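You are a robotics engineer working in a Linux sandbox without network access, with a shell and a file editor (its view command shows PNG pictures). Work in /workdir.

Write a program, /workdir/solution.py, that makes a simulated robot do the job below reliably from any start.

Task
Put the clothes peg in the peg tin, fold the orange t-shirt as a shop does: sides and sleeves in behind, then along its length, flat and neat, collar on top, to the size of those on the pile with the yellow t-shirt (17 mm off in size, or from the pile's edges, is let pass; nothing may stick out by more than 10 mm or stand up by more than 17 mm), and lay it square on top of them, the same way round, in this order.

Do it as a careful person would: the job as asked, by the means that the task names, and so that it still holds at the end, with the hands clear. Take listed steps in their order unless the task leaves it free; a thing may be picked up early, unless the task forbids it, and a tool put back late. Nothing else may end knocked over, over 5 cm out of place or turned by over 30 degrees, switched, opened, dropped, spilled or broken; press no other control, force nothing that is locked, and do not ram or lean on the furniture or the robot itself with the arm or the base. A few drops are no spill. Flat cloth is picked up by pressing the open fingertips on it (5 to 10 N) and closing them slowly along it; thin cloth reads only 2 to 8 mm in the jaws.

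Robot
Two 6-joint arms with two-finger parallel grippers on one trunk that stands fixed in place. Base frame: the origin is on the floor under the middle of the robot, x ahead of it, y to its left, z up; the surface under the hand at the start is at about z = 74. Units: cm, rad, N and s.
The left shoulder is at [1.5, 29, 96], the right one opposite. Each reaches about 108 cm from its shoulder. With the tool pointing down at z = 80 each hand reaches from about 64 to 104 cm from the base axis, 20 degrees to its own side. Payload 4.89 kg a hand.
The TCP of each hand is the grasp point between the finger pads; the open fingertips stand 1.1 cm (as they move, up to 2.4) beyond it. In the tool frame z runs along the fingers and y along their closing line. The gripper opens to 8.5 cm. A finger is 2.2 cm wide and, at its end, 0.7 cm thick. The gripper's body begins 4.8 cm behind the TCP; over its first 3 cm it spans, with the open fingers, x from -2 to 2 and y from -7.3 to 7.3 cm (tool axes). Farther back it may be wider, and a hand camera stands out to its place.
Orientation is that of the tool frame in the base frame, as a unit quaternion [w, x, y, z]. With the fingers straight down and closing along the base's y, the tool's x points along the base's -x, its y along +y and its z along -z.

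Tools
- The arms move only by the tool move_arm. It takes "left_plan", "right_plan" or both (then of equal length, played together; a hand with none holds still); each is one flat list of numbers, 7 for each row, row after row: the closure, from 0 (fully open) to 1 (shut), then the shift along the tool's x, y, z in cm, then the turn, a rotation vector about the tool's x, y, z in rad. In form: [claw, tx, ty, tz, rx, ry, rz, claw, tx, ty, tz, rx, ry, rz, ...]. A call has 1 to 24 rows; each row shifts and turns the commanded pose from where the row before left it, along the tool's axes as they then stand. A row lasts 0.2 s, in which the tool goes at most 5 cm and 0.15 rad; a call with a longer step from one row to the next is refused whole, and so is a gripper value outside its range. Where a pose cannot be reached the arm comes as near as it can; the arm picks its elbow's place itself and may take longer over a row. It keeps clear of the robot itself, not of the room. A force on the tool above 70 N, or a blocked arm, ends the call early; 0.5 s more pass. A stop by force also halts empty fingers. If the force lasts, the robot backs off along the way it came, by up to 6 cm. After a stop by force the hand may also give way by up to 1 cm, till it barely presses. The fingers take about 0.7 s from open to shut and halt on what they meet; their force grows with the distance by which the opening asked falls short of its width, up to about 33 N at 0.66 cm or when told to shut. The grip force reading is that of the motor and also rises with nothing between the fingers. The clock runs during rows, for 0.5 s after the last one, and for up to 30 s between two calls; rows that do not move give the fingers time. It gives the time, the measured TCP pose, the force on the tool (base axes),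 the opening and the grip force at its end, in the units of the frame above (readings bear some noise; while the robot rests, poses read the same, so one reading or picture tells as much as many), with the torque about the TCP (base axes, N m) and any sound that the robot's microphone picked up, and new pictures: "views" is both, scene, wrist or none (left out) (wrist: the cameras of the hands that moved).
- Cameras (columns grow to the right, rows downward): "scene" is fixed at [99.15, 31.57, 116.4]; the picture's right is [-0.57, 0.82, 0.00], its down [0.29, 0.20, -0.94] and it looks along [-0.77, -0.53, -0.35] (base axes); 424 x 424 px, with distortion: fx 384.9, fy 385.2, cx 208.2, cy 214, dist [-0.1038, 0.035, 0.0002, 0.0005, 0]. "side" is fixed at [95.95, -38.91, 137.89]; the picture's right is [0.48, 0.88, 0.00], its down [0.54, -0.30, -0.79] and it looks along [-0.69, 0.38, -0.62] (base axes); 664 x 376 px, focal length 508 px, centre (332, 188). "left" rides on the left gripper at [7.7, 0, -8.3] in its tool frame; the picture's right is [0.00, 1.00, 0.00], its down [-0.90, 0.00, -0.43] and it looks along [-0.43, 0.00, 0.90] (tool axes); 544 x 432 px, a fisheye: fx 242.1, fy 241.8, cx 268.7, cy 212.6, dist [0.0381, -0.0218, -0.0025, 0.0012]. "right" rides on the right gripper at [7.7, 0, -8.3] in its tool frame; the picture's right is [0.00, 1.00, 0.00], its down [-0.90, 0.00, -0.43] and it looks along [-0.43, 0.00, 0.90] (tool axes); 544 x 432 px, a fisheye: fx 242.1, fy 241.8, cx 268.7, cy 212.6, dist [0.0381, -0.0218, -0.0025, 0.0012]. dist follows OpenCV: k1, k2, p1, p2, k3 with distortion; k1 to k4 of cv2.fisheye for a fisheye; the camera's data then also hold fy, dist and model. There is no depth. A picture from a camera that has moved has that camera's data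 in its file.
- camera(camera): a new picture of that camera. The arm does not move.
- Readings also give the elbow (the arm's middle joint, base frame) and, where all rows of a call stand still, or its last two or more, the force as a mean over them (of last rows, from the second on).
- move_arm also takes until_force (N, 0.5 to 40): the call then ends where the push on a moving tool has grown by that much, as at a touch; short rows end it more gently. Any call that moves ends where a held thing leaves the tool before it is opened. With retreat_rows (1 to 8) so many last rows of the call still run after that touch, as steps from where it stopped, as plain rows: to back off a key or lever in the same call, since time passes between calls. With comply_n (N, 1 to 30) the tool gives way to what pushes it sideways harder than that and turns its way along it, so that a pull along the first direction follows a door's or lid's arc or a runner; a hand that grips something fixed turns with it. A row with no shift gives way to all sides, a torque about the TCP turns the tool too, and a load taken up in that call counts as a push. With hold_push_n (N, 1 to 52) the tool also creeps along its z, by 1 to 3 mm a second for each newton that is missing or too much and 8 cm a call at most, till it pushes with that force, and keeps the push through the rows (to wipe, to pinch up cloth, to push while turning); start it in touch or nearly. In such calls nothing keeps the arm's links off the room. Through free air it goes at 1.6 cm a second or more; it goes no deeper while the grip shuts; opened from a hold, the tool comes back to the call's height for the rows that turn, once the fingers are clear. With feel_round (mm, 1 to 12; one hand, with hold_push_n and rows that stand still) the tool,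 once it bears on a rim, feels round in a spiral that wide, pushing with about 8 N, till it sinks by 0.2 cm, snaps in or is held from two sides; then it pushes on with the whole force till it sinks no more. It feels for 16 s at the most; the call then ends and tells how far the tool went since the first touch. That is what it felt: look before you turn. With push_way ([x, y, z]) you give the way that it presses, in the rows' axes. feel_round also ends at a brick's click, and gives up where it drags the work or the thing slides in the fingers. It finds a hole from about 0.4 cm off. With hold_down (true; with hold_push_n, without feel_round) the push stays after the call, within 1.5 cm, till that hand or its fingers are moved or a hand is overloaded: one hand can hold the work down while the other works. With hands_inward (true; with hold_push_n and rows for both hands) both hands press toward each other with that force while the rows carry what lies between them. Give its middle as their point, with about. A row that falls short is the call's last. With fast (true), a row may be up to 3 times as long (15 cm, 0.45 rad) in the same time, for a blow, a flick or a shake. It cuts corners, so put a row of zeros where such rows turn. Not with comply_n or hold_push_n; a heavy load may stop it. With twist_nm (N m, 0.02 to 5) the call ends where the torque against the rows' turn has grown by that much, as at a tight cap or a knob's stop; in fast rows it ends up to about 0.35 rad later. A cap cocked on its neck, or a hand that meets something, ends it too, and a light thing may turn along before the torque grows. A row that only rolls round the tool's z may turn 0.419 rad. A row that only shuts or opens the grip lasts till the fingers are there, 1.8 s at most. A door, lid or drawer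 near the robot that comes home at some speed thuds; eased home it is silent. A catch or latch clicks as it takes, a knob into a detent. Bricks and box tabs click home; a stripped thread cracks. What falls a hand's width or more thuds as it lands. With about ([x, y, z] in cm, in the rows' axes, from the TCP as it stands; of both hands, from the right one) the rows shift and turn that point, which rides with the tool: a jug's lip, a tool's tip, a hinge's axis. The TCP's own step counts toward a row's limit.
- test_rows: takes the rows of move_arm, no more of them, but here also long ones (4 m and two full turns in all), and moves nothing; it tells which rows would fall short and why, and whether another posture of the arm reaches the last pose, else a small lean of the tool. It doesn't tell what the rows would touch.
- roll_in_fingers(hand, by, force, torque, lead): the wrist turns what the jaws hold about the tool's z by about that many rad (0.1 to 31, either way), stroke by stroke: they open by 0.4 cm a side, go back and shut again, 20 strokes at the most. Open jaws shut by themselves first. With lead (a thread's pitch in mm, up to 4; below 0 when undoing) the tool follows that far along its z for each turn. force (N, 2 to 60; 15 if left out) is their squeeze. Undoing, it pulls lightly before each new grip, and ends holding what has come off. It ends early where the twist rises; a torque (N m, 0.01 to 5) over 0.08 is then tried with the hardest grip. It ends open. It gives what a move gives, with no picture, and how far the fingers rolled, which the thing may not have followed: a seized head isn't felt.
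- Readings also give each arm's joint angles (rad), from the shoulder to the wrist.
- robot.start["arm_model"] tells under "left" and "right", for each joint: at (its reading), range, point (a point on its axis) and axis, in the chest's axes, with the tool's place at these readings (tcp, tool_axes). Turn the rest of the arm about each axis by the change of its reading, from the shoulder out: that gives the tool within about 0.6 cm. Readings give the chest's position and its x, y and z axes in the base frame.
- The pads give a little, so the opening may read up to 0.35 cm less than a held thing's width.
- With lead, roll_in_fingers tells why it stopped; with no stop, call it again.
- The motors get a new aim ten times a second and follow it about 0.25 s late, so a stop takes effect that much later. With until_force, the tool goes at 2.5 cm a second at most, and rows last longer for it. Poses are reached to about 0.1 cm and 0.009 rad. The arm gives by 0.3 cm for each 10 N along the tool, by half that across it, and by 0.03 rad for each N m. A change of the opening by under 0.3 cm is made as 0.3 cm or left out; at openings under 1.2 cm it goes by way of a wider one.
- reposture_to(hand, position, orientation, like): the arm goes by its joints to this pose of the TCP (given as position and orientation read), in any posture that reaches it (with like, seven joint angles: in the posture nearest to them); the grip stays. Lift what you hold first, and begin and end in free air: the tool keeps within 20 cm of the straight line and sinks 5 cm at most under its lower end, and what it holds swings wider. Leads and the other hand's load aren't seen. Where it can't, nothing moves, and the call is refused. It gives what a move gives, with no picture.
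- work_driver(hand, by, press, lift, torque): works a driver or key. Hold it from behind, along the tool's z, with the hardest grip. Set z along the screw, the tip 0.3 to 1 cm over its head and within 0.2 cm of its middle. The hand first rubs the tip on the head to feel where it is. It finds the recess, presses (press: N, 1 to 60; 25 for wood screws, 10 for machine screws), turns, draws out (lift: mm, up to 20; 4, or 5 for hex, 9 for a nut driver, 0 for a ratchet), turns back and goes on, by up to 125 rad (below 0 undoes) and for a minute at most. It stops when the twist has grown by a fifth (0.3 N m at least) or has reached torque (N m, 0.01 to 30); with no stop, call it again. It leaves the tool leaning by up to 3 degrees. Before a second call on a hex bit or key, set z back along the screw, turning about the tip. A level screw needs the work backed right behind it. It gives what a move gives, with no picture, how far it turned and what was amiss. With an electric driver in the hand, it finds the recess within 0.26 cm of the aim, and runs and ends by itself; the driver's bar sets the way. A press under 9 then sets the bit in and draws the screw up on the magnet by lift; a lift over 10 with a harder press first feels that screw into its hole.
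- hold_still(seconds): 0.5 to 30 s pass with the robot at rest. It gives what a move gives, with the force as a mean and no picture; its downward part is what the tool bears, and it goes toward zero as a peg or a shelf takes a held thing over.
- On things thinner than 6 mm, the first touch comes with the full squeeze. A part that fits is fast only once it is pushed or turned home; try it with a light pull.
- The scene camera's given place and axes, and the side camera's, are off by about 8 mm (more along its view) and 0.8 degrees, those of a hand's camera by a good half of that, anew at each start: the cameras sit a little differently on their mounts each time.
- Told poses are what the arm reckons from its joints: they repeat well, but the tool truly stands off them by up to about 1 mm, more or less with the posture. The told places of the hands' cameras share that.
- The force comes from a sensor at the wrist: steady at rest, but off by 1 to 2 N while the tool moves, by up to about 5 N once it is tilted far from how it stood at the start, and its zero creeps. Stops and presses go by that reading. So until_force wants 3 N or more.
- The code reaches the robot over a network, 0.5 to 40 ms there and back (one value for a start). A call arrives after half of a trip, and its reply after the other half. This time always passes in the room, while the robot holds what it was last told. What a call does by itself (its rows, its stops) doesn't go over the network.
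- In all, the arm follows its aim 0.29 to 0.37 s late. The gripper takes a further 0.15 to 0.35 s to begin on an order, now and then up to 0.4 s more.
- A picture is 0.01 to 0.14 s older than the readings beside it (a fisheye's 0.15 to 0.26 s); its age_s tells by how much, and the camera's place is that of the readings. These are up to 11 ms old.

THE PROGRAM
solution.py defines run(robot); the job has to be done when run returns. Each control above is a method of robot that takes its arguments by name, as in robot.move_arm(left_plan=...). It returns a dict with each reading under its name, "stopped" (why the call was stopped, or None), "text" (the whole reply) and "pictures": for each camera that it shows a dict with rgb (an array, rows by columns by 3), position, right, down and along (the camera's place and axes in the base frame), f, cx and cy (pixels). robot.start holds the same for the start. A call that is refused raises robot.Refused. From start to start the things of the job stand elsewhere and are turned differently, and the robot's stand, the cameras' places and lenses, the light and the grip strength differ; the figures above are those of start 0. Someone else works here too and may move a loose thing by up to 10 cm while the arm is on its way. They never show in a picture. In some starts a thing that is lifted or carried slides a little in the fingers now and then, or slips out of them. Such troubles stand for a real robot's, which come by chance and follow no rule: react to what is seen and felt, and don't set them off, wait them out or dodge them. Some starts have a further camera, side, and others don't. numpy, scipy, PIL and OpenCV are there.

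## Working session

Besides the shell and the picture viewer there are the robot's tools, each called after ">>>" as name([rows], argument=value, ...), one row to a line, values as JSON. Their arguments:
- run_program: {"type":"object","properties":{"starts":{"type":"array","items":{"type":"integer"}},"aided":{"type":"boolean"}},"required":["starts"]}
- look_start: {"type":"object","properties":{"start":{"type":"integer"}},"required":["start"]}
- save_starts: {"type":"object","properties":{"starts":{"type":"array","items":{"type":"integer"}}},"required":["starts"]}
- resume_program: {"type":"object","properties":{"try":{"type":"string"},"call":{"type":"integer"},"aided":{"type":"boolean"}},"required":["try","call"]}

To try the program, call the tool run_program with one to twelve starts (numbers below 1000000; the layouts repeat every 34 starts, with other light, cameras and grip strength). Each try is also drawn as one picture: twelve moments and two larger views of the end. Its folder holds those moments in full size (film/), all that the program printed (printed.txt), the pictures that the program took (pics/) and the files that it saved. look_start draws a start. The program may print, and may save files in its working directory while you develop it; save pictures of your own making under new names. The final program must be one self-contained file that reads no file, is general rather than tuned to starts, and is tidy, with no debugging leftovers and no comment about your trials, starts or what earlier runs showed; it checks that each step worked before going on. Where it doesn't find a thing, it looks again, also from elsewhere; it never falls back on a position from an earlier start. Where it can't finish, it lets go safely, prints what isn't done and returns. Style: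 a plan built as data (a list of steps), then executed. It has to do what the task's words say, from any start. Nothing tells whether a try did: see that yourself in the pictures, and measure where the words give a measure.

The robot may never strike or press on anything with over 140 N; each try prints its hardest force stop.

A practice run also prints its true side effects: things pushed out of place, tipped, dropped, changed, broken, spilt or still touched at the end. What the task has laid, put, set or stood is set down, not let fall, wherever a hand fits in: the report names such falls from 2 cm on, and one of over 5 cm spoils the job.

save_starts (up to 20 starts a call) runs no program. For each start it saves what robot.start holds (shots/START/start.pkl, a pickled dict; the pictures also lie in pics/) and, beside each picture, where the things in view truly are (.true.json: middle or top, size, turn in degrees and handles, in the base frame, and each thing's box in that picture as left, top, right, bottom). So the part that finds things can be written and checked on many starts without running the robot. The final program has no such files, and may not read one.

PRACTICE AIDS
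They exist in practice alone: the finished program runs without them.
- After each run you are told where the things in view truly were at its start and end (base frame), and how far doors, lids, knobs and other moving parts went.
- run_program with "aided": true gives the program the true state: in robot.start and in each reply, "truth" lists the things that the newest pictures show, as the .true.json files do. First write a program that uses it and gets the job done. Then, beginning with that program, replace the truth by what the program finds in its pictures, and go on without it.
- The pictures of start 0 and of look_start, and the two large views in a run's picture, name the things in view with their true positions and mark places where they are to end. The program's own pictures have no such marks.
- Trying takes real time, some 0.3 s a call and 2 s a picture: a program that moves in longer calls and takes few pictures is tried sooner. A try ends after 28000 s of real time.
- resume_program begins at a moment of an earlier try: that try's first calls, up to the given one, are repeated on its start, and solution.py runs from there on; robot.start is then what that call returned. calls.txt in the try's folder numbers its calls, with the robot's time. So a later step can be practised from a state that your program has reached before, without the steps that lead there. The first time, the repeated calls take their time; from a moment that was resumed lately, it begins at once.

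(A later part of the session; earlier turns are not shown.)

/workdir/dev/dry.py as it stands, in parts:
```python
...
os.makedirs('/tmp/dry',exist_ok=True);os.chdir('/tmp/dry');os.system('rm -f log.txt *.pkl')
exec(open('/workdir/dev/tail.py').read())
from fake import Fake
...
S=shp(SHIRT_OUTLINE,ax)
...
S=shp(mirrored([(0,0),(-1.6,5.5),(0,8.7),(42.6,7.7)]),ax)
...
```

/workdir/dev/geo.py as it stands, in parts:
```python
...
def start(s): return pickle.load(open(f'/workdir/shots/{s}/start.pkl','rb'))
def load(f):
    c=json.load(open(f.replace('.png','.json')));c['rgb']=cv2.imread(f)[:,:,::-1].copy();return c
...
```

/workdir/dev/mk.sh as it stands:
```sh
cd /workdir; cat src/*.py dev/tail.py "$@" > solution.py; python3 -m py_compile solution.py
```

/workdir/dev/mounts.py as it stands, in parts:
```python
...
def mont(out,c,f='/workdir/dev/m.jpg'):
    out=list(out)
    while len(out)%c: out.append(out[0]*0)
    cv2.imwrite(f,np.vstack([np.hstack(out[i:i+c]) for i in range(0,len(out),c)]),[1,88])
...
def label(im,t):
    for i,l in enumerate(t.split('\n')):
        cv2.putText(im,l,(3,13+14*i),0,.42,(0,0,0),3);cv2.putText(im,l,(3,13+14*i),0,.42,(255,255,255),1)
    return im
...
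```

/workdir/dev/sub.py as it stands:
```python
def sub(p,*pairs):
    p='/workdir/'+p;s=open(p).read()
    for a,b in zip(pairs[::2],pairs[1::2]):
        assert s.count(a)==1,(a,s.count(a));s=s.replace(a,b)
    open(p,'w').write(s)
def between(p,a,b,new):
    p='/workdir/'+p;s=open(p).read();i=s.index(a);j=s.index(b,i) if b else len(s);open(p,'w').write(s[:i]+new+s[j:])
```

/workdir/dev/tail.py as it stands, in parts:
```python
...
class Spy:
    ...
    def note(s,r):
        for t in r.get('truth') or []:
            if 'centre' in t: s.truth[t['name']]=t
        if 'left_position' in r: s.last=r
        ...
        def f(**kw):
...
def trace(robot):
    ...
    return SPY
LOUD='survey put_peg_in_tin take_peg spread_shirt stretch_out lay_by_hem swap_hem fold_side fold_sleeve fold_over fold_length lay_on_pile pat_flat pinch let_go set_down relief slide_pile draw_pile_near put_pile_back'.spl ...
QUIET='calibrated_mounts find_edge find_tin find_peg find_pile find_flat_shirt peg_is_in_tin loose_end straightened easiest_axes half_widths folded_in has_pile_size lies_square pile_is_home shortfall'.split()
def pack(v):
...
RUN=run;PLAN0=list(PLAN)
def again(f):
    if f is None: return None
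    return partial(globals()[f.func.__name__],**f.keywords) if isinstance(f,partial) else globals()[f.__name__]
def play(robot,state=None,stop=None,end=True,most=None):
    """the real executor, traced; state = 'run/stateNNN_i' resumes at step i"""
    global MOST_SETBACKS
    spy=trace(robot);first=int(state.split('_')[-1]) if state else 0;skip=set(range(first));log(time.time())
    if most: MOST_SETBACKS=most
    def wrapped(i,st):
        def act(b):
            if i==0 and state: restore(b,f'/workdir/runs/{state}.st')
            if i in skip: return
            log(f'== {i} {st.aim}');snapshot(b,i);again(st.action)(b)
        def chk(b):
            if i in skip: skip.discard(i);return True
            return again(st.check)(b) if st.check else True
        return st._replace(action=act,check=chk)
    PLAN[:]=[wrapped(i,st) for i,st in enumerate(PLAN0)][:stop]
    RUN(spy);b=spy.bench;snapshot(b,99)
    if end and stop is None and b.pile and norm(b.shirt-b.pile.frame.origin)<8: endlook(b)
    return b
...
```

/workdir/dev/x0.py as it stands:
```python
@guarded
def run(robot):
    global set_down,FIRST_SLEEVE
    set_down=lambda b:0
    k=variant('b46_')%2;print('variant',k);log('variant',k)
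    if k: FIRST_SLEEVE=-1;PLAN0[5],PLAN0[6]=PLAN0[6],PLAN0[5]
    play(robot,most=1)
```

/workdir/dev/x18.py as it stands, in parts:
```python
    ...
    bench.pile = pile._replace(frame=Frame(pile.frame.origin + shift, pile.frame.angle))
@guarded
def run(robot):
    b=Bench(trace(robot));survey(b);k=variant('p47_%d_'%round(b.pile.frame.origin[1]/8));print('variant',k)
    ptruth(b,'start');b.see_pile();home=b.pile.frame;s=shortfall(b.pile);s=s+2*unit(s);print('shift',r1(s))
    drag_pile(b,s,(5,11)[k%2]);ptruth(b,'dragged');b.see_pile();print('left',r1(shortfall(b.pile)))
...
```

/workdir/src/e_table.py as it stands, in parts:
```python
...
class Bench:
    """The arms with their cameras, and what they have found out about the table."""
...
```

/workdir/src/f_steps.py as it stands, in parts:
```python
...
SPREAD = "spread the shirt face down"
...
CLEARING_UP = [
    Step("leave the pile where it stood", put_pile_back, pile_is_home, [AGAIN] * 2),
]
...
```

>>> run_program(starts=[389,399,394,405,428,439], aided=true)

```text
start 389: the program ran to its end; ended at 0 s after 0 calls; force stops 0; side effects: none; picture: runs/047_start389/film.png
truly, at the start (base frame, cm): clothes peg middle [73.4, 30.8, 74.8], turned -98.0 degrees; peg tin top [60.6, 38.6, 74.4], turned -80.0 degrees; orange t-shirt middle [73.3, 5.9, 77.2], its own corners (two of the hem, then the upper outer ends) [[65.3, 6.1, 74.1], [72.6, 6.3, 74.1], [77.4, -4.3, 74.1], [68.4, 14.0, 74.1]], the middle of its top edge [81.4, 3.0, 74.5], 21% lying open; peg tin middle [60.6, 38.6, 76.0], turned -80.0 degrees; folded yellow t-shirt middle [89.9, 26.0, 77.1], turned -80.0 degrees; folded blue t-shirt middle [91.0, 27.2, 75.0], turned -82.0 degrees; mug middle [85.0, 63.0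, 80.7], turned -70.0 degrees
truly, at the end (base frame, cm): clothes peg middle [73.4, 30.8, 74.8], turned -98.0 degrees; peg tin top [60.6, 38.6, 74.4], turned -80.0 degrees; orange t-shirt middle [73.3, 5.9, 77.2], its own corners (two of the hem, then the upper outer ends) [[65.3, 6.1, 74.1], [72.6, 6.3, 74.1], [77.4, -4.3, 74.1], [68.4, 14.0, 74.1]], the middle of its top edge [81.4, 3.0, 74.5], 21% lying open; peg tin middle [60.6, 38.6, 76.0], turned -80.0 degrees; folded yellow t-shirt middle [89.9, 26.0, 77.1], turned -80.0 degrees; folded blue t-shirt middle [91.0, 27.2, 75.0], turned -82.0 degrees; mug middle [85.0, 63.0, 80.7], turned -70.0 degrees
FAILED AttributeError("'functools.partial' object has no attribute '__name__'")

start 399: the program ran to its end; ended at 0 s after 0 calls; force stops 0; side effects: none; picture: runs/047_start399/film.png
truly, at the start (base frame, cm): clothes peg middle [67.9, 29.9, 74.8], turned -46.0 degrees; peg tin top [63.8, 49.3, 74.4], turned -92.0 degrees; orange t-shirt middle [70.2, 14.8, 77.2], its own corners (two of the hem, then the upper outer ends) [[62.6, 12.4, 74.1], [69.4, 15.0, 74.1], [77.4, 6.4, 74.1], [62.9, 20.9, 74.1]], the middle of its top edge [78.8, 14.7, 74.5], 20% lying open; peg tin middle [63.8, 49.3, 76.0], turned -92.0 degrees
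truly, at the end (base frame, cm): clothes peg middle [67.9, 29.9, 74.8], turned -46.0 degrees; peg tin top [63.8, 49.3, 74.4], turned -92.0 degrees; orange t-shirt middle [70.2, 14.8, 77.2], its own corners (two of the hem, then the upper outer ends) [[62.6, 12.4, 74.1], [69.4, 15.0, 74.1], [77.4, 6.4, 74.1], [62.9, 20.9, 74.1]], the middle of its top edge [78.8, 14.7, 74.5], 20% lying open; peg tin middle [63.8, 49.3, 76.0], turned -92.0 degrees
FAILED AttributeError("'functools.partial' object has no attribute '__name__'")

start 394: the program ran to its end; ended at 0 s after 0 calls; force stops 0; side effects: none; picture: runs/047_start394/film.png
truly, at the start (base frame, cm): clothes peg middle [70.5, -10.3, 74.8], turned -18.0 degrees; peg tin top [73.5, 8.3, 74.4], turned -76.0 degrees; orange t-shirt middle [85.7, -29.7, 77.2], its own corners (two of the hem, then the upper outer ends) [[78.0, -31.6, 74.1], [85.0, -29.5, 74.1], [92.4, -38.5, 74.1], [78.9, -23.2, 74.1]], the middle of its top edge [94.4, -30.4, 74.5], 20% lying open; peg tin middle [73.5, 8.3, 76.0], turned -76.0 degrees
truly, at the end (base frame, cm): clothes peg middle [70.5, -10.3, 74.8], turned -18.0 degrees; peg tin top [73.5, 8.3, 74.4], turned -76.0 degrees; orange t-shirt middle [85.7, -29.7, 77.2], its own corners (two of the hem, then the upper outer ends) [[78.0, -31.6, 74.1], [85.0, -29.5, 74.1], [92.4, -38.5, 74.1], [78.9, -23.2, 74.1]], the middle of its top edge [94.4, -30.4, 74.5], 20% lying open; peg tin middle [73.5, 8.3, 76.0], turned -76.0 degrees
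FAILED AttributeError("'functools.partial' object has no attribute '__name__'")

start 405: the program ran to its end; ended at 0 s after 0 calls; force stops 0; side effects: none; picture: runs/047_start405/film.png
truly, at the start (base frame, cm): clothes peg middle [86.5, 8.8, 74.8], turned 10.0 degrees; peg tin top [78.1, 25.4, 74.4], turned -90.0 degrees; orange t-shirt middle [86.9, -19.5, 77.2], its own corners (two of the hem, then the upper outer ends) [[79.0, -20.2, 74.1], [86.2, -19.1, 74.1], [92.1, -29.2, 74.1], [81.1, -11.9, 74.1]], the middle of its top edge [95.3, -21.5, 74.5], 21% lying open; peg tin middle [78.1, 25.4, 76.0], turned -90.0 degrees
truly, at the end (base frame, cm): clothes peg middle [86.5, 8.8, 74.8], turned 10.0 degrees; peg tin top [78.1, 25.4, 74.4], turned -90.0 degrees; orange t-shirt middle [86.9, -19.5, 77.2], its own corners (two of the hem, then the upper outer ends) [[79.0, -20.2, 74.1], [86.2, -19.1, 74.1], [92.1, -29.2, 74.1], [81.1, -11.9, 74.1]], the middle of its top edge [95.3, -21.5, 74.5], 21% lying open; peg tin middle [78.1, 25.4, 76.0], turned -90.0 degrees
FAILED AttributeError("'functools.partial' object has no attribute '__name__'")

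start 428: the program ran to its end; ended at 0 s after 0 calls; force stops 0; side effects: none; picture: runs/047_start428/film.png
truly, at the start (base frame, cm): clothes peg middle [70.5, -10.3, 74.8], turned -18.0 degrees; peg tin top [73.5, 8.3, 74.4], turned -76.0 degrees; orange t-shirt middle [85.7, -29.7, 77.2], its own corners (two of the hem, then the upper outer ends) [[78.0, -31.6, 74.1], [85.0, -29.5, 74.1], [92.4, -38.5, 74.1], [78.9, -23.2, 74.1]], the middle of its top edge [94.4, -30.4, 74.5], 20% lying open; peg tin middle [73.5, 8.3, 76.0], turned -76.0 degrees
truly, at the end (base frame, cm): clothes peg middle [70.5, -10.3, 74.8], turned -18.0 degrees; peg tin top [73.5, 8.3, 74.4], turned -76.0 degrees; orange t-shirt middle [85.7, -29.7, 77.2], its own corners (two of the hem, then the upper outer ends) [[78.0, -31.6, 74.1], [85.0, -29.5, 74.1], [92.4, -38.5, 74.1], [78.9, -23.2, 74.1]], the middle of its top edge [94.4, -30.4, 74.5], 20% lying open; peg tin middle [73.5, 8.3, 76.0], turned -76.0 degrees
FAILED AttributeError("'functools.partial' object has no attribute '__name__'")

start 439: the program ran to its end; ended at 0 s after 0 calls; force stops 0; side effects: none; picture: runs/047_start439/film.png
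truly, at the start (base frame, cm): clothes peg middle [86.5, 8.8, 74.8], turned 10.0 degrees; peg tin top [78.1, 25.4, 74.4], turned -90.0 degrees; orange t-shirt middle [86.9, -19.5, 77.2], its own corners (two of the hem, then the upper outer ends) [[79.0, -20.2, 74.1], [86.2, -19.1, 74.1], [92.1, -29.2, 74.1], [81.1, -11.9, 74.1]], the middle of its top edge [95.3, -21.5, 74.5], 21% lying open; peg tin middle [78.1, 25.4, 76.0], turned -90.0 degrees
truly, at the end (base frame, cm): clothes peg middle [86.5, 8.8, 74.8], turned 10.0 degrees; peg tin top [78.1, 25.4, 74.4], turned -90.0 degrees; orange t-shirt middle [86.9, -19.5, 77.2], its own corners (two of the hem, then the upper outer ends) [[79.0, -20.2, 74.1], [86.2, -19.1, 74.1], [92.1, -29.2, 74.1], [81.1, -11.9, 74.1]], the middle of its top edge [95.3, -21.5, 74.5], 21% lying open; peg tin middle [78.1, 25.4, 76.0], turned -90.0 degrees
FAILED AttributeError("'functools.partial' object has no attribute '__name__'")
```

```bash
cd /workdir; python3 - <<'E'
import sys;sys.path.insert(0,'dev')
from sub import *
sub('dev/tail.py','has_pile_size lies_square','has_pile_size on_pile_within',"if 'centre' in t: s.truth","if 'centre' in t: s.truth",
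'''    global MOST_SETBACKS
''','','''    if most: MOST_SETBACKS=most
''','',
"return st._replace(action=act,check=chk)","return st._replace(action=act,check=chk,remedies=st.remedies if most is None else [r for r in st.remedies if r!=SPREAD])",
"    RUN(spy);","    CLEARING_UP[:]=[st._replace(action=again(st.action),check=again(st.check)) for st in CLEARING_UP]\n    RUN(spy);",
"slide_pile draw_pile_near","slide_pile drag_pile push_pile draw_pile_near")
open('dev/x0.py','w').write('''@guarded
def run(robot):
    play(robot,most=1)
''')
E
sh dev/mk.sh dev/x18.py; cat dev/dry.py; cd /tmp; python3 -c "
import sys,pickle,glob;sys.path.insert(0,'/workdir');import solution as S
class R: start=pickle.load(open(glob.glob('/workdir/shots/*/start.pkl')[0],'rb'));Refused=KeyError
S.Bench(S.trace(R()));print('ok')"
```

```text
import os,sys
exec(open('/workdir/dev/mounts.py').read())
os.makedirs('/tmp/dry',exist_ok=True);os.chdir('/tmp/dry');os.system('rm -f log.txt *.pkl')
exec(open('/workdir/dev/tail.py').read())
from fake import Fake
pics,mounts=L('/tmp/cal238.pkl')
class F(Fake):
    k=0
    def camera(s,camera):
        own=[p for h,p in pics if h==camera];s.k+=1
        return dict(text='',stopped=None,pictures={camera:own[s.k%len(own)]},truth=None)
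def shp(P,axis):
    g=Grid(axis.world((20,0)),40,5);m=np.zeros((g.size,)*2,np.uint8)
    cv2.fillPoly(m,[np.int32((axis.world(P)-g.origin)*5)[:,::-1].copy()],1);return Shape(g,m>0)
def attempt(f,*a):
    t=time.time()
    try: r=f(*a);print(f.__name__,'ok',r,SPY.last['clock'],round(time.time()-t,1))
    except Exception: print(f.__name__,traceback.format_exc()[-700:])
b=Bench(trace(F(0)))
attempt(survey,b);snapshot(b,1);restore(b,f'state{SPY.n:03d}_1.st')
ax=Frame((42,-15),3)
srch=b.search
b.search=lambda finder,near,what,*a:(b.look('left',near),dict(peg=b.peg).get(what[-3:],False))[1]
find_peg=lambda *p:b.peg
tin_in=lambda b,v:b.tin
attempt(put_peg_in_tin,b)
Bench.see_shirt=lambda s,z=0:(s.look('right',s.shirt,50),S)[1]
S=shp(SHIRT_OUTLINE,ax)
fs=find_shirt;find_shirt=lambda c,n:S
attempt(stretch_out,b,S)
attempt(lay_by_hem,b,shp(SHIRT_OUTLINE,Frame((70,-15),180)),Frame((45,-15),180))
attempt(spread_shirt,b)
b.axis=ax
for w in(1,-1): attempt(fold_side,b,w)
for w in(1,-1): attempt(fold_sleeve,b,w)
S=shp(mirrored([(0,0),(-1.6,5.5),(0,8.7),(42.6,7.7)]),ax)
attempt(folded_in,b,1,range(5,40,2),2)
attempt(fold_length,b)
S=shp(mirrored([(0,0),(-1.6,5.5),(0,8.7),(20.6,8.7)]),ax)
attempt(has_pile_size,b)
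b.see_pile=lambda:0
attempt(lay_on_pile,b)
S=shp(mirrored([(11,0),(11,9),(-11,9)]),b.pile.frame)
attempt(lies_square,b)
for F_ in(Frame((89.9,26),10),Frame((91.8,34.7),-23)):
    b.pile=b.pile._replace(frame=F_);b.pile_home=None;attempt(draw_pile_near,b);attempt(pile_in_reach,b);attempt(lay_on_pile,b);attempt(put_pile_back,b);print(fmt(b.pile))
attempt(set_down,b)
b.arms.move({'right':[(None,None,0.)]})
attempt(set_down,b)
cv2.imwrite('/workdir/dev/m.jpg',cv2.resize(b.free[::-1,::-1].astype(np.uint8)*255,None,fx=2,fy=2))
ok
```

>>> run_program(starts=[389,399,394,405,428,439], aided=true)

```text
start 389: the program ran to its end; ended at 66 s after 36 calls; force stops 0; side effects: none; picture: runs/048_start389/film.png
truly, at the start (base frame, cm): clothes peg middle [73.4, 30.8, 74.8], turned -98.0 degrees; peg tin top [60.6, 38.6, 74.4], turned -80.0 degrees; orange t-shirt middle [73.3, 5.9, 77.2], its own corners (two of the hem, then the upper outer ends) [[65.3, 6.1, 74.1], [72.6, 6.3, 74.1], [77.4, -4.3, 74.1], [68.4, 14.0, 74.1]], the middle of its top edge [81.4, 3.0, 74.5], 21% lying open; peg tin middle [60.6, 38.6, 76.0], turned -80.0 degrees; folded yellow t-shirt middle [89.9, 26.0, 77.1], turned -80.0 degrees; folded blue t-shirt middle [91.0, 27.2, 75.0], turned -82.0 degrees; mug middle [85.0, 63.0, 80.7], turned -70.0 degrees
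truly, at the end (base frame, cm): clothes peg middle [73.4, 30.8, 74.8], turned -98.0 degrees; peg tin top [60.6, 38.6, 74.4], turned -80.0 degrees; orange t-shirt middle [73.3, 5.9, 77.2], its own corners (two of the hem, then the upper outer ends) [[65.3, 6.1, 74.1], [72.6, 6.3, 74.1], [77.4, -4.3, 74.1], [68.4, 14.0, 74.1]], the middle of its top edge [81.4, 3.0, 74.5], 21% lying open; folded yellow t-shirt middle [89.7, 26.0, 77.1], turned -80.0 degrees; folded blue t-shirt middle [90.8, 27.2, 75.0], turned -82.0 degrees; peg tin middle [60.6, 38.6, 76.0], turned -80.0 degrees; miniature television middle [88.5, -36.0, 76.7], turned -86.0 degrees
truly, parts that move: kettle switch turns from 0 (shut) to 14 (open) degrees: 0 at the start, 0 to 0 on the way, 0 at the end
variant 0
start yellow [89.9, 26.0, 77.1] -80.0 t0 blue [91.0, 27.2, 75.0] -82.0 t0
shift [-9.0, -6.0]
dragged yellow [89.7, 26.0, 77.1] -80.0 t0 blue [90.8, 27.2, 75.0] -82.0 t0
left [-7.1, -4.7]
pushed yellow [89.7, 26.0, 77.1] -80.0 t0 blue [90.8, 27.2, 75.0] -82.0 t0

start 399: the program ran to its end; ended at 69 s after 36 calls; force stops 0; side effects: none; picture: runs/048_start399/film.png
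truly, at the start (base frame, cm): clothes peg middle [67.9, 29.9, 74.8], turned -46.0 degrees; peg tin top [63.8, 49.3, 74.4], turned -92.0 degrees; orange t-shirt middle [70.2, 14.8, 77.2], its own corners (two of the hem, then the upper outer ends) [[62.6, 12.4, 74.1], [69.4, 15.0, 74.1], [77.4, 6.4, 74.1], [62.9, 20.9, 74.1]], the middle of its top edge [78.8, 14.7, 74.5], 20% lying open; peg tin middle [63.8, 49.3, 76.0], turned -92.0 degrees
truly, at the end (base frame, cm): clothes peg middle [67.9, 29.9, 74.8], turned -46.0 degrees; peg tin top [63.8, 49.3, 74.4], turned -92.0 degrees; orange t-shirt middle [70.2, 14.8, 77.2], its own corners (two of the hem, then the upper outer ends) [[62.6, 12.4, 74.1], [69.4, 15.0, 74.1], [77.4, 6.4, 74.1], [62.9, 20.9, 74.1]], the middle of its top edge [78.8, 14.7, 74.5], 20% lying open; folded yellow t-shirt middle [91.6, 34.6, 77.1], turned -113.0 degrees; folded blue t-shirt middle [92.5, 35.1, 75.0], turned -115.0 degrees; miniature television middle [88.5, -26.0, 76.7], turned -86.0 degrees; peg tin middle [63.8, 49.3, 76.0], turned -92.0 degrees
truly, parts that move: kettle switch turns from 0 (shut) to 14 (open) degrees: 0 at the start, 0 to 0 on the way, 0 at the end
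variant 0
start yellow [91.8, 34.7, 77.1] -113.0 t0 blue [92.7, 35.2, 75.0] -115.0 t0
shift [-8.5, -6.0]
dragged yellow [91.6, 34.6, 77.1] -113.0 t0 blue [92.5, 35.1, 75.0] -115.0 t0
left [-6.5, -4.6]
pushed yellow [91.6, 34.6, 77.1] -113.0 t0 blue [92.5, 35.1, 75.0] -115.0 t0

start 394: the program ran to its end; ended at 85 s after 46 calls; force stops 0; side effects: tee pile was pushed out of place; picture: runs/048_start394/film.png
truly, at the start (base frame, cm): clothes peg middle [70.5, -10.3, 74.8], turned -18.0 degrees; peg tin top [73.5, 8.3, 74.4], turned -76.0 degrees; orange t-shirt middle [85.7, -29.7, 77.2], its own corners (two of the hem, then the upper outer ends) [[78.0, -31.6, 74.1], [85.0, -29.5, 74.1], [92.4, -38.5, 74.1], [78.9, -23.2, 74.1]], the middle of its top edge [94.4, -30.4, 74.5], 20% lying open; peg tin middle [73.5, 8.3, 76.0], turned -76.0 degrees
truly, at the end (base frame, cm): clothes peg middle [70.5, -10.3, 74.8], turned -18.0 degrees; peg tin top [73.5, 8.3, 74.4], turned -76.0 degrees; orange t-shirt middle [85.7, -29.7, 77.2], its own corners (two of the hem, then the upper outer ends) [[78.0, -31.6, 74.1], [85.0, -29.5, 74.1], [92.4, -38.5, 74.1], [78.9, -23.2, 74.1]], the middle of its top edge [94.4, -30.4, 74.5], 20% lying open; folded yellow t-shirt middle [96.6, -8.8, 77.1], turned -52.0 degrees; folded blue t-shirt middle [97.0, -8.3, 75.0], turned -55.0 degrees; mug middle [95.0, 33.0, 80.7], turned -70.0 degrees; peg tin middle [73.5, 8.3, 76.0], turned -76.0 degrees
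truly, parts that move: kettle lid turns from 0 (shut) to 82 (open) degrees: -0 at the start, -0 to -0 on the way, -0 at the end; kettle switch turns from 0 (shut) to 14 (open) degrees: 0 at the start, 0 to 0 on the way, 0 at the end
variant 1
start yellow [103.5, -7.5, 77.1] -56.0 t0 blue [104.0, -6.9, 75.0] -58.0 t0
shift [-10.8, -3.5]
dragged yellow [94.1, -10.5, 77.1] -55.0 t0 blue [94.7, -9.9, 75.0] -57.0 t0
left [-0.0, -0.0]
pushed yellow [96.6, -8.8, 77.1] -52.0 t0 blue [97.0, -8.3, 75.0] -55.0 t0

start 405: the program ran to its end; ended at 74 s after 36 calls; force stops 0; side effects: tee pile was pushed out of place; picture: runs/048_start405/film.png
truly, at the start (base frame, cm): clothes peg middle [86.5, 8.8, 74.8], turned 10.0 degrees; peg tin top [78.1, 25.4, 74.4], turned -90.0 degrees; orange t-shirt middle [86.9, -19.5, 77.2], its own corners (two of the hem, then the upper outer ends) [[79.0, -20.2, 74.1], [86.2, -19.1, 74.1], [92.1, -29.2, 74.1], [81.1, -11.9, 74.1]], the middle of its top edge [95.3, -21.5, 74.5], 21% lying open; peg tin middle [78.1, 25.4, 76.0], turned -90.0 degrees
truly, at the end (base frame, cm): clothes peg middle [75.2, 4.5, 74.8], turned 17.0 degrees; peg tin top [78.1, 25.4, 74.4], turned -90.0 degrees; orange t-shirt middle [86.9, -19.5, 77.2], its own corners (two of the hem, then the upper outer ends) [[79.0, -20.2, 74.1], [86.2, -19.1, 74.1], [92.1, -29.2, 74.1], [81.1, -11.9, 74.1]], the middle of its top edge [95.3, -21.5, 74.5], 21% lying open; folded yellow t-shirt middle [95.3, 8.3, 77.1], turned -56.0 degrees; folded blue t-shirt middle [95.3, 8.6, 75.0], turned -59.0 degrees; peg tin middle [78.1, 25.4, 76.0], turned -90.0 degrees; mug middle [100.0, 48.0, 80.7], turned -70.0 degrees
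truly, parts that move: kettle switch turns from 0 (shut) to 14 (open) degrees: 0 at the start, 0 to 0 on the way, 0 at the end
variant 1
start yellow [108.0, 11.8, 77.1] -69.0 t0 blue [108.9, 12.7, 75.0] -72.0 t0
shift [-19.4, -8.8]
dragged yellow [89.8, 5.2, 77.1] -61.0 t0 blue [91.2, 6.1, 75.0] -64.0 t0
left [-0.9, -0.4]
pushed yellow [95.3, 8.3, 77.1] -56.0 t0 blue [95.3, 8.6, 75.0] -59.0 t0

start 428: the program ran to its end; ended at 67 s after 36 calls; force stops 0; side effects: none; picture: runs/048_start428/film.png
truly, at the start (base frame, cm): clothes peg middle [70.5, -10.3, 74.8], turned -18.0 degrees; peg tin top [73.5, 8.3, 74.4], turned -76.0 degrees; orange t-shirt middle [85.7, -29.7, 77.2], its own corners (two of the hem, then the upper outer ends) [[78.0, -31.6, 74.1], [85.0, -29.5, 74.1], [92.4, -38.5, 74.1], [78.9, -23.2, 74.1]], the middle of its top edge [94.4, -30.4, 74.5], 20% lying open; peg tin middle [73.5, 8.3, 76.0], turned -76.0 degrees
truly, at the end (base frame, cm): clothes peg middle [70.5, -10.3, 74.8], turned -18.0 degrees; peg tin top [73.5, 8.3, 74.4], turned -76.0 degrees; orange t-shirt middle [85.7, -29.7, 77.2], its own corners (two of the hem, then the upper outer ends) [[78.0, -31.6, 74.1], [85.0, -29.5, 74.1], [92.4, -38.5, 74.1], [78.9, -23.2, 74.1]], the middle of its top edge [94.4, -30.4, 74.5], 20% lying open; folded yellow t-shirt middle [102.8, -7.5, 77.1], turned -55.0 degrees; folded blue t-shirt middle [103.3, -7.0, 75.0], turned -58.0 degrees; mug middle [95.0, 33.0, 80.7], turned -70.0 degrees; peg tin middle [73.5, 8.3, 76.0], turned -76.0 degrees
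truly, parts that move: kettle switch turns from 0 (shut) to 14 (open) degrees: 0 at the start, 0 to 0 on the way, 0 at the end
variant 0
start yellow [103.5, -7.5, 77.1] -56.0 t0 blue [104.0, -6.9, 75.0] -58.0 t0
shift [-10.5, -3.4]
dragged yellow [102.8, -7.5, 77.1] -55.0 t0 blue [103.3, -7.0, 75.0] -58.0 t0
left [-7.8, -2.5]
pushed yellow [102.8, -7.5, 77.1] -55.0 t0 blue [103.3, -7.0, 75.0] -58.0 t0

start 439: the program ran to its end; ended at 71 s after 36 calls; force stops 0; side effects: none; picture: runs/048_start439/film.png
truly, at the start (base frame, cm): clothes peg middle [86.5, 8.8, 74.8], turned 10.0 degrees; peg tin top [78.1, 25.4, 74.4], turned -90.0 degrees; orange t-shirt middle [86.9, -19.5, 77.2], its own corners (two of the hem, then the upper outer ends) [[79.0, -20.2, 74.1], [86.2, -19.1, 74.1], [92.1, -29.2, 74.1], [81.1, -11.9, 74.1]], the middle of its top edge [95.3, -21.5, 74.5], 21% lying open; peg tin middle [78.1, 25.4, 76.0], turned -90.0 degrees
truly, at the end (base frame, cm): clothes peg middle [86.5, 8.8, 74.8], turned 10.0 degrees; peg tin top [78.1, 25.4, 74.4], turned -90.0 degrees; orange t-shirt middle [86.9, -19.5, 77.2], its own corners (two of the hem, then the upper outer ends) [[79.0, -20.2, 74.1], [86.2, -19.1, 74.1], [92.1, -29.2, 74.1], [81.1, -11.9, 74.1]], the middle of its top edge [95.3, -21.5, 74.5], 21% lying open; folded yellow t-shirt middle [107.9, 11.8, 77.1], turned -69.0 degrees; folded blue t-shirt middle [108.7, 12.6, 75.0], turned -72.0 degrees; peg tin middle [78.1, 25.4, 76.0], turned -90.0 degrees; mug middle [100.0, 48.0, 80.7], turned -70.0 degrees
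truly, parts that move: kettle switch turns from 0 (shut) to 14 (open) degrees: 0 at the start, 0 to 0 on the way, 0 at the end
variant 0
start yellow [108.0, 11.8, 77.1] -69.0 t0 blue [108.9, 12.7, 75.0] -72.0 t0
shift [-19.7, -8.9]
dragged yellow [107.9, 11.8, 77.1] -69.0 t0 blue [108.7, 12.6, 75.0] -72.0 t0
left [-17.6, -7.9]
pushed yellow [107.9, 11.8, 77.1] -69.0 t0 blue [108.7, 12.6, 75.0] -72.0 t0
```

```bash
cd /workdir; for s in 389 394 405 428; do echo "# $s"; sed -n '/^start/,$p' runs/048_start$s/log.txt | grep -v "pic \|find_pile\|shortfall" | cut -c1-130; done; tail -12 runs/048_start394/calls.txt | cut -c1-200
```

```text
# 389
start yellow [89.9, 26.0, 77.1] -80.0 t0 blue [91.0, 27.2, 75.0] -82.0 t0
[18] 39.2s drag_pile [-9.01, -5.96] 5
TXT 21 stopped in row 9 (left hand): the force on the tool changed by as much as was asked; the commanded pose now lies on the row
touch yaw-11,lean0 [88.9, 25.4, 77.3] [0.2, 0.2, -0.5]
drag [0.2, 0.2, -0.6]
drag [-0.3, 0.4, -0.6]
drag [0.1, 0.9, -0.6]
dragged yellow [89.7, 26.0, 77.1] -80.0 t0 blue [90.8, 27.2, 75.0] -82.0 t0
[30] 54.8s push_pile [0.28, 0.1]
pushed yellow [89.7, 26.0, 77.1] -80.0 t0 blue [90.8, 27.2, 75.0] -82.0 t0
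1798440540.80789
# 394
start yellow [103.5, -7.5, 77.1] -56.0 t0 blue [104.0, -6.9, 75.0] -58.0 t0
[28] 53.3s drag_pile [-10.76, -3.51] 11
TXT 31 stopped in row 11 (right hand): the force on the tool changed by as much as was asked; the commanded pose now lies on the r
touch yaw20,lean14 [96.2, -9.2, 77.3] [-0.4, -0.6, 3.1]
drag [1.9, 1.5, 2.8]
drag [2.7, 1.5, 3.4]
drag [1.8, 0.8, 2.6]
dragged yellow [94.1, -10.5, 77.1] -55.0 t0 blue [94.7, -9.9, 75.0] -57.0 t0
[40] 72.2s push_pile [9.21, 3.83]
TXT 43 stopped in row 5 (right hand): the force on the tool changed by as much as was asked; the commanded pose now lies on the ro
pushed yellow [96.6, -8.8, 77.1] -52.0 t0 blue [97.0, -8.3, 75.0] -55.0 t0
1798440559.2621186
# 405
start yellow [108.0, 11.8, 77.1] -69.0 t0 blue [108.9, 12.7, 75.0] -72.0 t0
[18] 40.1s drag_pile [-19.37, -8.76] 11
TXT 21 stopped in row 12 (left hand): the force on the tool changed by as much as was asked; the commanded pose now lies on the ro
touch yaw-20,lean24 [100.5, 8.3, 77.2] [-0.5, 0.1, 3.7]
drag [3.1, 0.8, 3.3]
drag [2.9, 0.8, 2.1]
drag [2.2, 1.2, 2.1]
dragged yellow [89.8, 5.2, 77.1] -61.0 t0 blue [91.2, 6.1, 75.0] -64.0 t0
[30] 59.4s push_pile [18.12, 6.51]
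TXT 33 stopped in row 5 (left hand): the force on the tool changed by as much as was asked; the commanded pose now lies on the row
pushed yellow [95.3, 8.3, 77.1] -56.0 t0 blue [95.3, 8.6, 75.0] -59.0 t0
1798440550.2401786
# 428
start yellow [103.5, -7.5, 77.1] -56.0 t0 blue [104.0, -6.9, 75.0] -58.0 t0
[18] 39.2s drag_pile [-10.46, -3.36] 5
TXT 21 stopped in row 10 (right hand): the force on the tool changed by as much as was asked; the commanded pose now lies on the r
touch yaw19,lean14 [96.6, -10.2, 77.5] [0.1, -0.2, 0.2]
drag [0.3, -0.2, 0.5]
drag [0.2, -0.3, -0.3]
drag [0.1, -0.3, 0.0]
dragged yellow [102.8, -7.5, 77.1] -55.0 t0 blue [103.3, -7.0, 75.0] -58.0 t0
[30] 55.7s push_pile [0.81, 0.1]
pushed yellow [102.8, -7.5, 77.1] -55.0 t0 blue [103.3, -7.0, 75.0] -58.0 t0
1798440535.5508745
35 66.9 s move_arm
36 68.0 s move_arm
37 70.9 s move_arm
38 70.9 s camera
39 72.2 s move_arm
40 72.2 s camera
41 74.2 s move_arm
42 75.2 s move_arm
43 81.4 s move_arm
44 82.8 s move_arm
45 85.1 s move_arm
46 85.1 s camera
```

```bash
cd /workdir; ls runs/048_start394/film runs/048_start405/film | tr '\n' ' '; python3 - <<'E'
exec(open('/workdir/dev/mounts.py').read())
fs=sorted(glob.glob('runs/048_start394/film/*'))[-3:]+sorted(glob.glob('runs/048_start405/film/*'))[-3:]
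mont([label(cv2.resize(cv2.imread(f),(500,500)),f[-8:]) for f in fs],3)
E
```

```text
runs/048_start394/film: 00_0s.png 01_6s.png 02_14s.png 03_21s.png 04_29s.png 05_35s.png 06_53s.png 07_61s.png 08_67s.png 09_72s.png 10_81s.png 11_85s.png  runs/048_start405/film: 00_0s.png 01_6s.png 02_14s.png 03_14s.png 04_21s.png 05_39s.png 06_46s.png 07_52s.png 08_58s.png 09_58s.png 10_70s.png 11_74s.png 
```

View /workdir/dev/m.jpg

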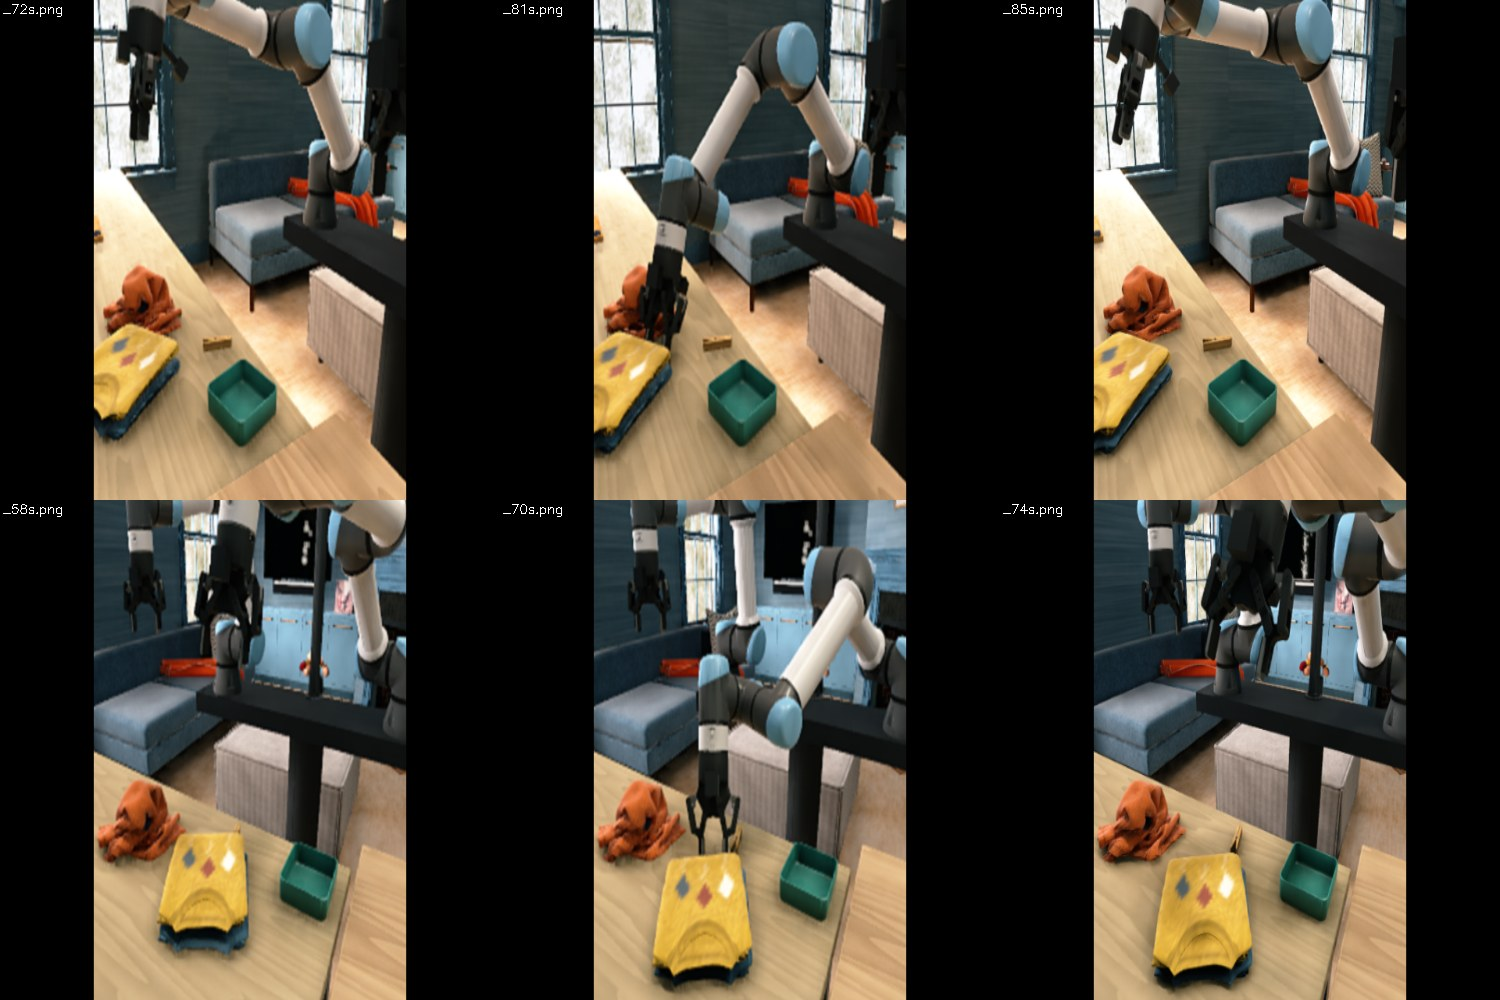

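```bash
cd /workdir; grep -H "MEASURE\|RELIEF" runs/046_*/log.txt runs/041_*/log.txt | sed 's/runs\/\(...\)_start//;s/\/log.txt:/ /' | paste - - | sed 's/MEASURE//;s/\t.*RELIEF//' ; grep -H excess runs/046_*/log.txt | sed 's/runs\/\(...\)_start//;s/\/log.txt:/ /' | cut -c1-16| paste - - ; python3 dev/place5.py 048_start405 048_start394; cat dev/place5.py | head -30
```

```text
342  x -12.1..10.4 y -8.4..9.9 size 22.5x18.3 | L [8.2, 8.9, 9.2, 9.5, 9.2] R [7.1, 7.5, 7.7, 8.2, 7.7] back [-11.9, -11.9, -11.9] front [9.7, 10.4] [80.9, 81.5, 81.6]
345  x -11.1..11.9 y -9.1..9.8 size 23.0x18.9 | L [7.9, 8.4, 9.5, 9.7, 8.7] R [8.1, 8.4, 8.5, 8.9, 8.7] back [-11.1, -10.6, -10.5] front [11.9, 11.5] [80.7, 81.2, 81.2]
346  x -12.0..10.5 y -10.5..8.8 size 22.5x19.4 | L [8.7, 8.4, 8.3, 8.2, 7.7] R [7.8, 8.1, 9.3, 10.2, 10.4] back [-11.1, -11.5, -11.9] front [10.5, 9.8] [80.8, 81.2, 81.2]
347  x -10.9..11.7 y -9.0..9.3 size 22.6x18.3 | L [8.7, 8.8, 9.0, 9.3, 8.8] R [8.0, 8.4, 8.5, 8.9, 8.8] back [-10.3, -10.5, -10.9] front [11.7, 11.3] [80.9, 81.5, 81.6]
352  x -12.0..12.0 y -9.1..10.2 size 24.0x19.2 | L [8.8, 9.1, 10.1, 8.9, 8.8] R [7.2, 7.7, 8.5, 8.9, 8.9] back [-11.8, -11.6, -11.1] front [12.0, 11.8] [80.4, 80.9, 81.0]
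355  x -11.1..10.7 y -8.2..10.8 size 21.8x19.0 | L [9.0, 9.9, 10.3, 10.8, 9.5] R [7.8, 7.5, 7.6, 8.1, 7.7] back [-11.1, -11.1, -10.9] front [10.7, 10.5] [80.9, 81.8, 81.8]
368  x -11.5..11.0 y -10.4..9.1 size 22.4x19.5 | L [7.2, 7.4, 7.8, 8.9, 8.9] R [8.3, 9.0, 9.4, 10.3, 10.3] back [-10.8, -11.4, -11.3] front [11.0, 10.6] [80.5, 80.9, 81.0]
369  x -11.2..12.3 y -9.2..10.4 size 23.5x19.5 | L [8.3, 8.7, 9.3, 10.0, 10.3] R [7.6, 7.5, 8.0, 9.0, 9.2] back [-11.0, -10.7, -10.1] front [11.3, 12.3] [80.4, 80.9, 82.9]
315  x -11.9..10.6 y -8.9..8.9 size 22.6x17.8 | L [8.3, 8.4, 8.6, 8.9, 8.6] R [8.7, 8.9, 8.6, 8.6, 8.7] back [-11.1, -11.6, -11.9] front [10.6, 10.6] [80.9, 81.3, 81.5]
317  x -11.5..11.7 y -9.9..10.4 size 23.2x20.3 | L [8.0, 8.5, 9.1, 10.1, 10.3] R [8.3, 8.8, 9.4, 9.8, 9.0] back [-11.1, -11.3, -11.4] front [11.2, 11.7] [80.8, 81.2, 81.2]
322  x -11.9..11.7 y -9.2..9.3 size 23.5x18.5 | L [8.1, 8.9, 9.3, 9.0, 8.6] R [7.2, 7.6, 8.5, 8.8, 9.0] back [-11.5, -11.8, -10.2] front [11.4, 11.7] [81.0, 81.3, 81.4]
325  x -11.9..11.1 y -9.2..9.0 size 23.0x18.2 | L [8.1, 8.2, 8.8, 9.0, 8.5] R [7.7, 8.0, 8.3, 8.9, 9.0] back [-10.9, -11.4, -11.8] front [11.1, 10.8] [80.7, 81.1, 81.1]
327  x -11.3..12.2 y -9.2..11.3 size 23.5x20.5 | L [9.1, 10.0, 11.2, 11.0, 9.9] R [8.5, 7.8, 8.9, 8.9, 8.2] back [-11.2, -11.1, -10.6] front [12.2, 12.2] [80.5, 81.7, 81.7]
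335  x -11.9..12.5 y -9.8..10.3 size 24.4x20.1 | L [9.1, 9.4, 9.9, 10.2, 9.4] R [8.7, 8.9, 9.4, 9.5, 9.5] back [-11.3, -11.4, -11.7] front [10.7, 12.5] [80.6, 81.1, 81.2]
342 excess 0.902	342 excess -0.35
345 excess -1.37	345 excess 0.636
346 excess 0.853	346 excess 0.557
347 excess -0.57	347 excess 1.295
352 excess 0.703	352 excess 0.162
355 excess 0.675	355 excess -1.19
360 excess -0.90	360 excess -0.13
365 excess -0.01	365 excess -0.84
368 excess 0.057	368 excess -0.19
369 excess 1.320	369 excess -0.06
exec(open('/workdir/dev/mounts.py').read());import re,inspect
exec(open('/workdir/dev/tail.py').read().split('def pack')[1].join(['def pack','']).split('RUN=run')[0])
class Stop(Exception): pass
def B(run):
    b=Bench.__new__(Bench);restore(b,sorted(glob.glob(f'/workdir/runs/{run}/state*_2.st'))[0]);return b
def calls(f):
    s=inspect.getsource(f) if 0 else open('/workdir/src/f_steps.py').read().split(f'def {f}(')[1].split('\ndef ')[0]
    pre=''.join(m+'\n' for m in re.findall(r'    ((?:tasks|holds) = .*)',s))
    return [(pre,c) for c in re.findall(r'(bench\.room_for\(.*?\)\))\n',s,re.S)]
out=[]
for run in sys.argv[1:]:
    bench=b=B(run);g=Grid(b.edge.world((25,-10)),50,3);im=np.zeros((g.size,g.size,3),np.float32);n=0
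    for f in pics(run)[2:8]:
        p=P(f);v=View(p,b.mounts[f[-5]=='l' and 'left' or 'right']);a,ok=v.plan(g,74);w=(ok/(1+(norm(g.places-v.position[:2])/20)**4))[...,None];im+=a*w;n=n+w
    im=im/(n+1e-9);im[b.area.sample(b.free,g.places)<.5]*=(.6,.6,1);im=np.uint8(im);txt=[];t0=time.time()
    for (pre,c),col,o in zip(calls('stretch_out')+calls('lay_by_hem'),((0,160,0),(0,0,255),(255,0,0)),([(-4, 13), (10, 14), (25, 12), (45, 4)],[(0, 17), (16, 17), (22, 24), (28, 23), (39, 19)],None)):
        exec(pre)
        try: F=eval(c)
        except Trouble: txt.append('X');continue
        draw(im,g,F.world(SHIRT_OUTLINE if o is None else mirrored(o)),col);txt.append(f'{F.origin.round()}{F.angle:.0f}')
    e=[]
    for a,s in((41,5.5),(18,6.5)):
        try: ax=easiest_axes(twin_bites({h:F.world((a,s*SIDE[h])) for h in HANDS},F));e.append([(round(wrap(yaw_of(ax[h])-F.angle+90*SIDE[h])),round(np.degrees(np.arccos(min(1,-ax[h][2,2]))))) for h in HANDS])
        except Trouble as t: e.append('X')
    print(int(run[9:])%34,*txt,e,round(time.time()-t0,1))
    out.append(label(up(im),f'{int(run[9:])%34} E{b.edge.origin[0]:.1f}'))
mont(out,min(5,len(out)))Traceback (most recent call last):
  File "/workdir/dev/place5.py", line 12, in <module>
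    bench=b=B(run);g=Grid(b.edge.world((25,-10)),50,3);im=np.zeros((g.size,g.size,3),np.float32);n=0
            ~^^^^^
  File "/workdir/dev/place5.py", line 5, in B
    b=Bench.__new__(Bench);restore(b,sorted(glob.glob(f'/workdir/runs/{run}/state*_2.st'))[0]);return b
                                     ~~~~~~~~~~~~~~~~~~~~~~~~~~~~~~~~~~~~~~~~~~~~~~~~~~~~~^^^
IndexError: list index out of range
```

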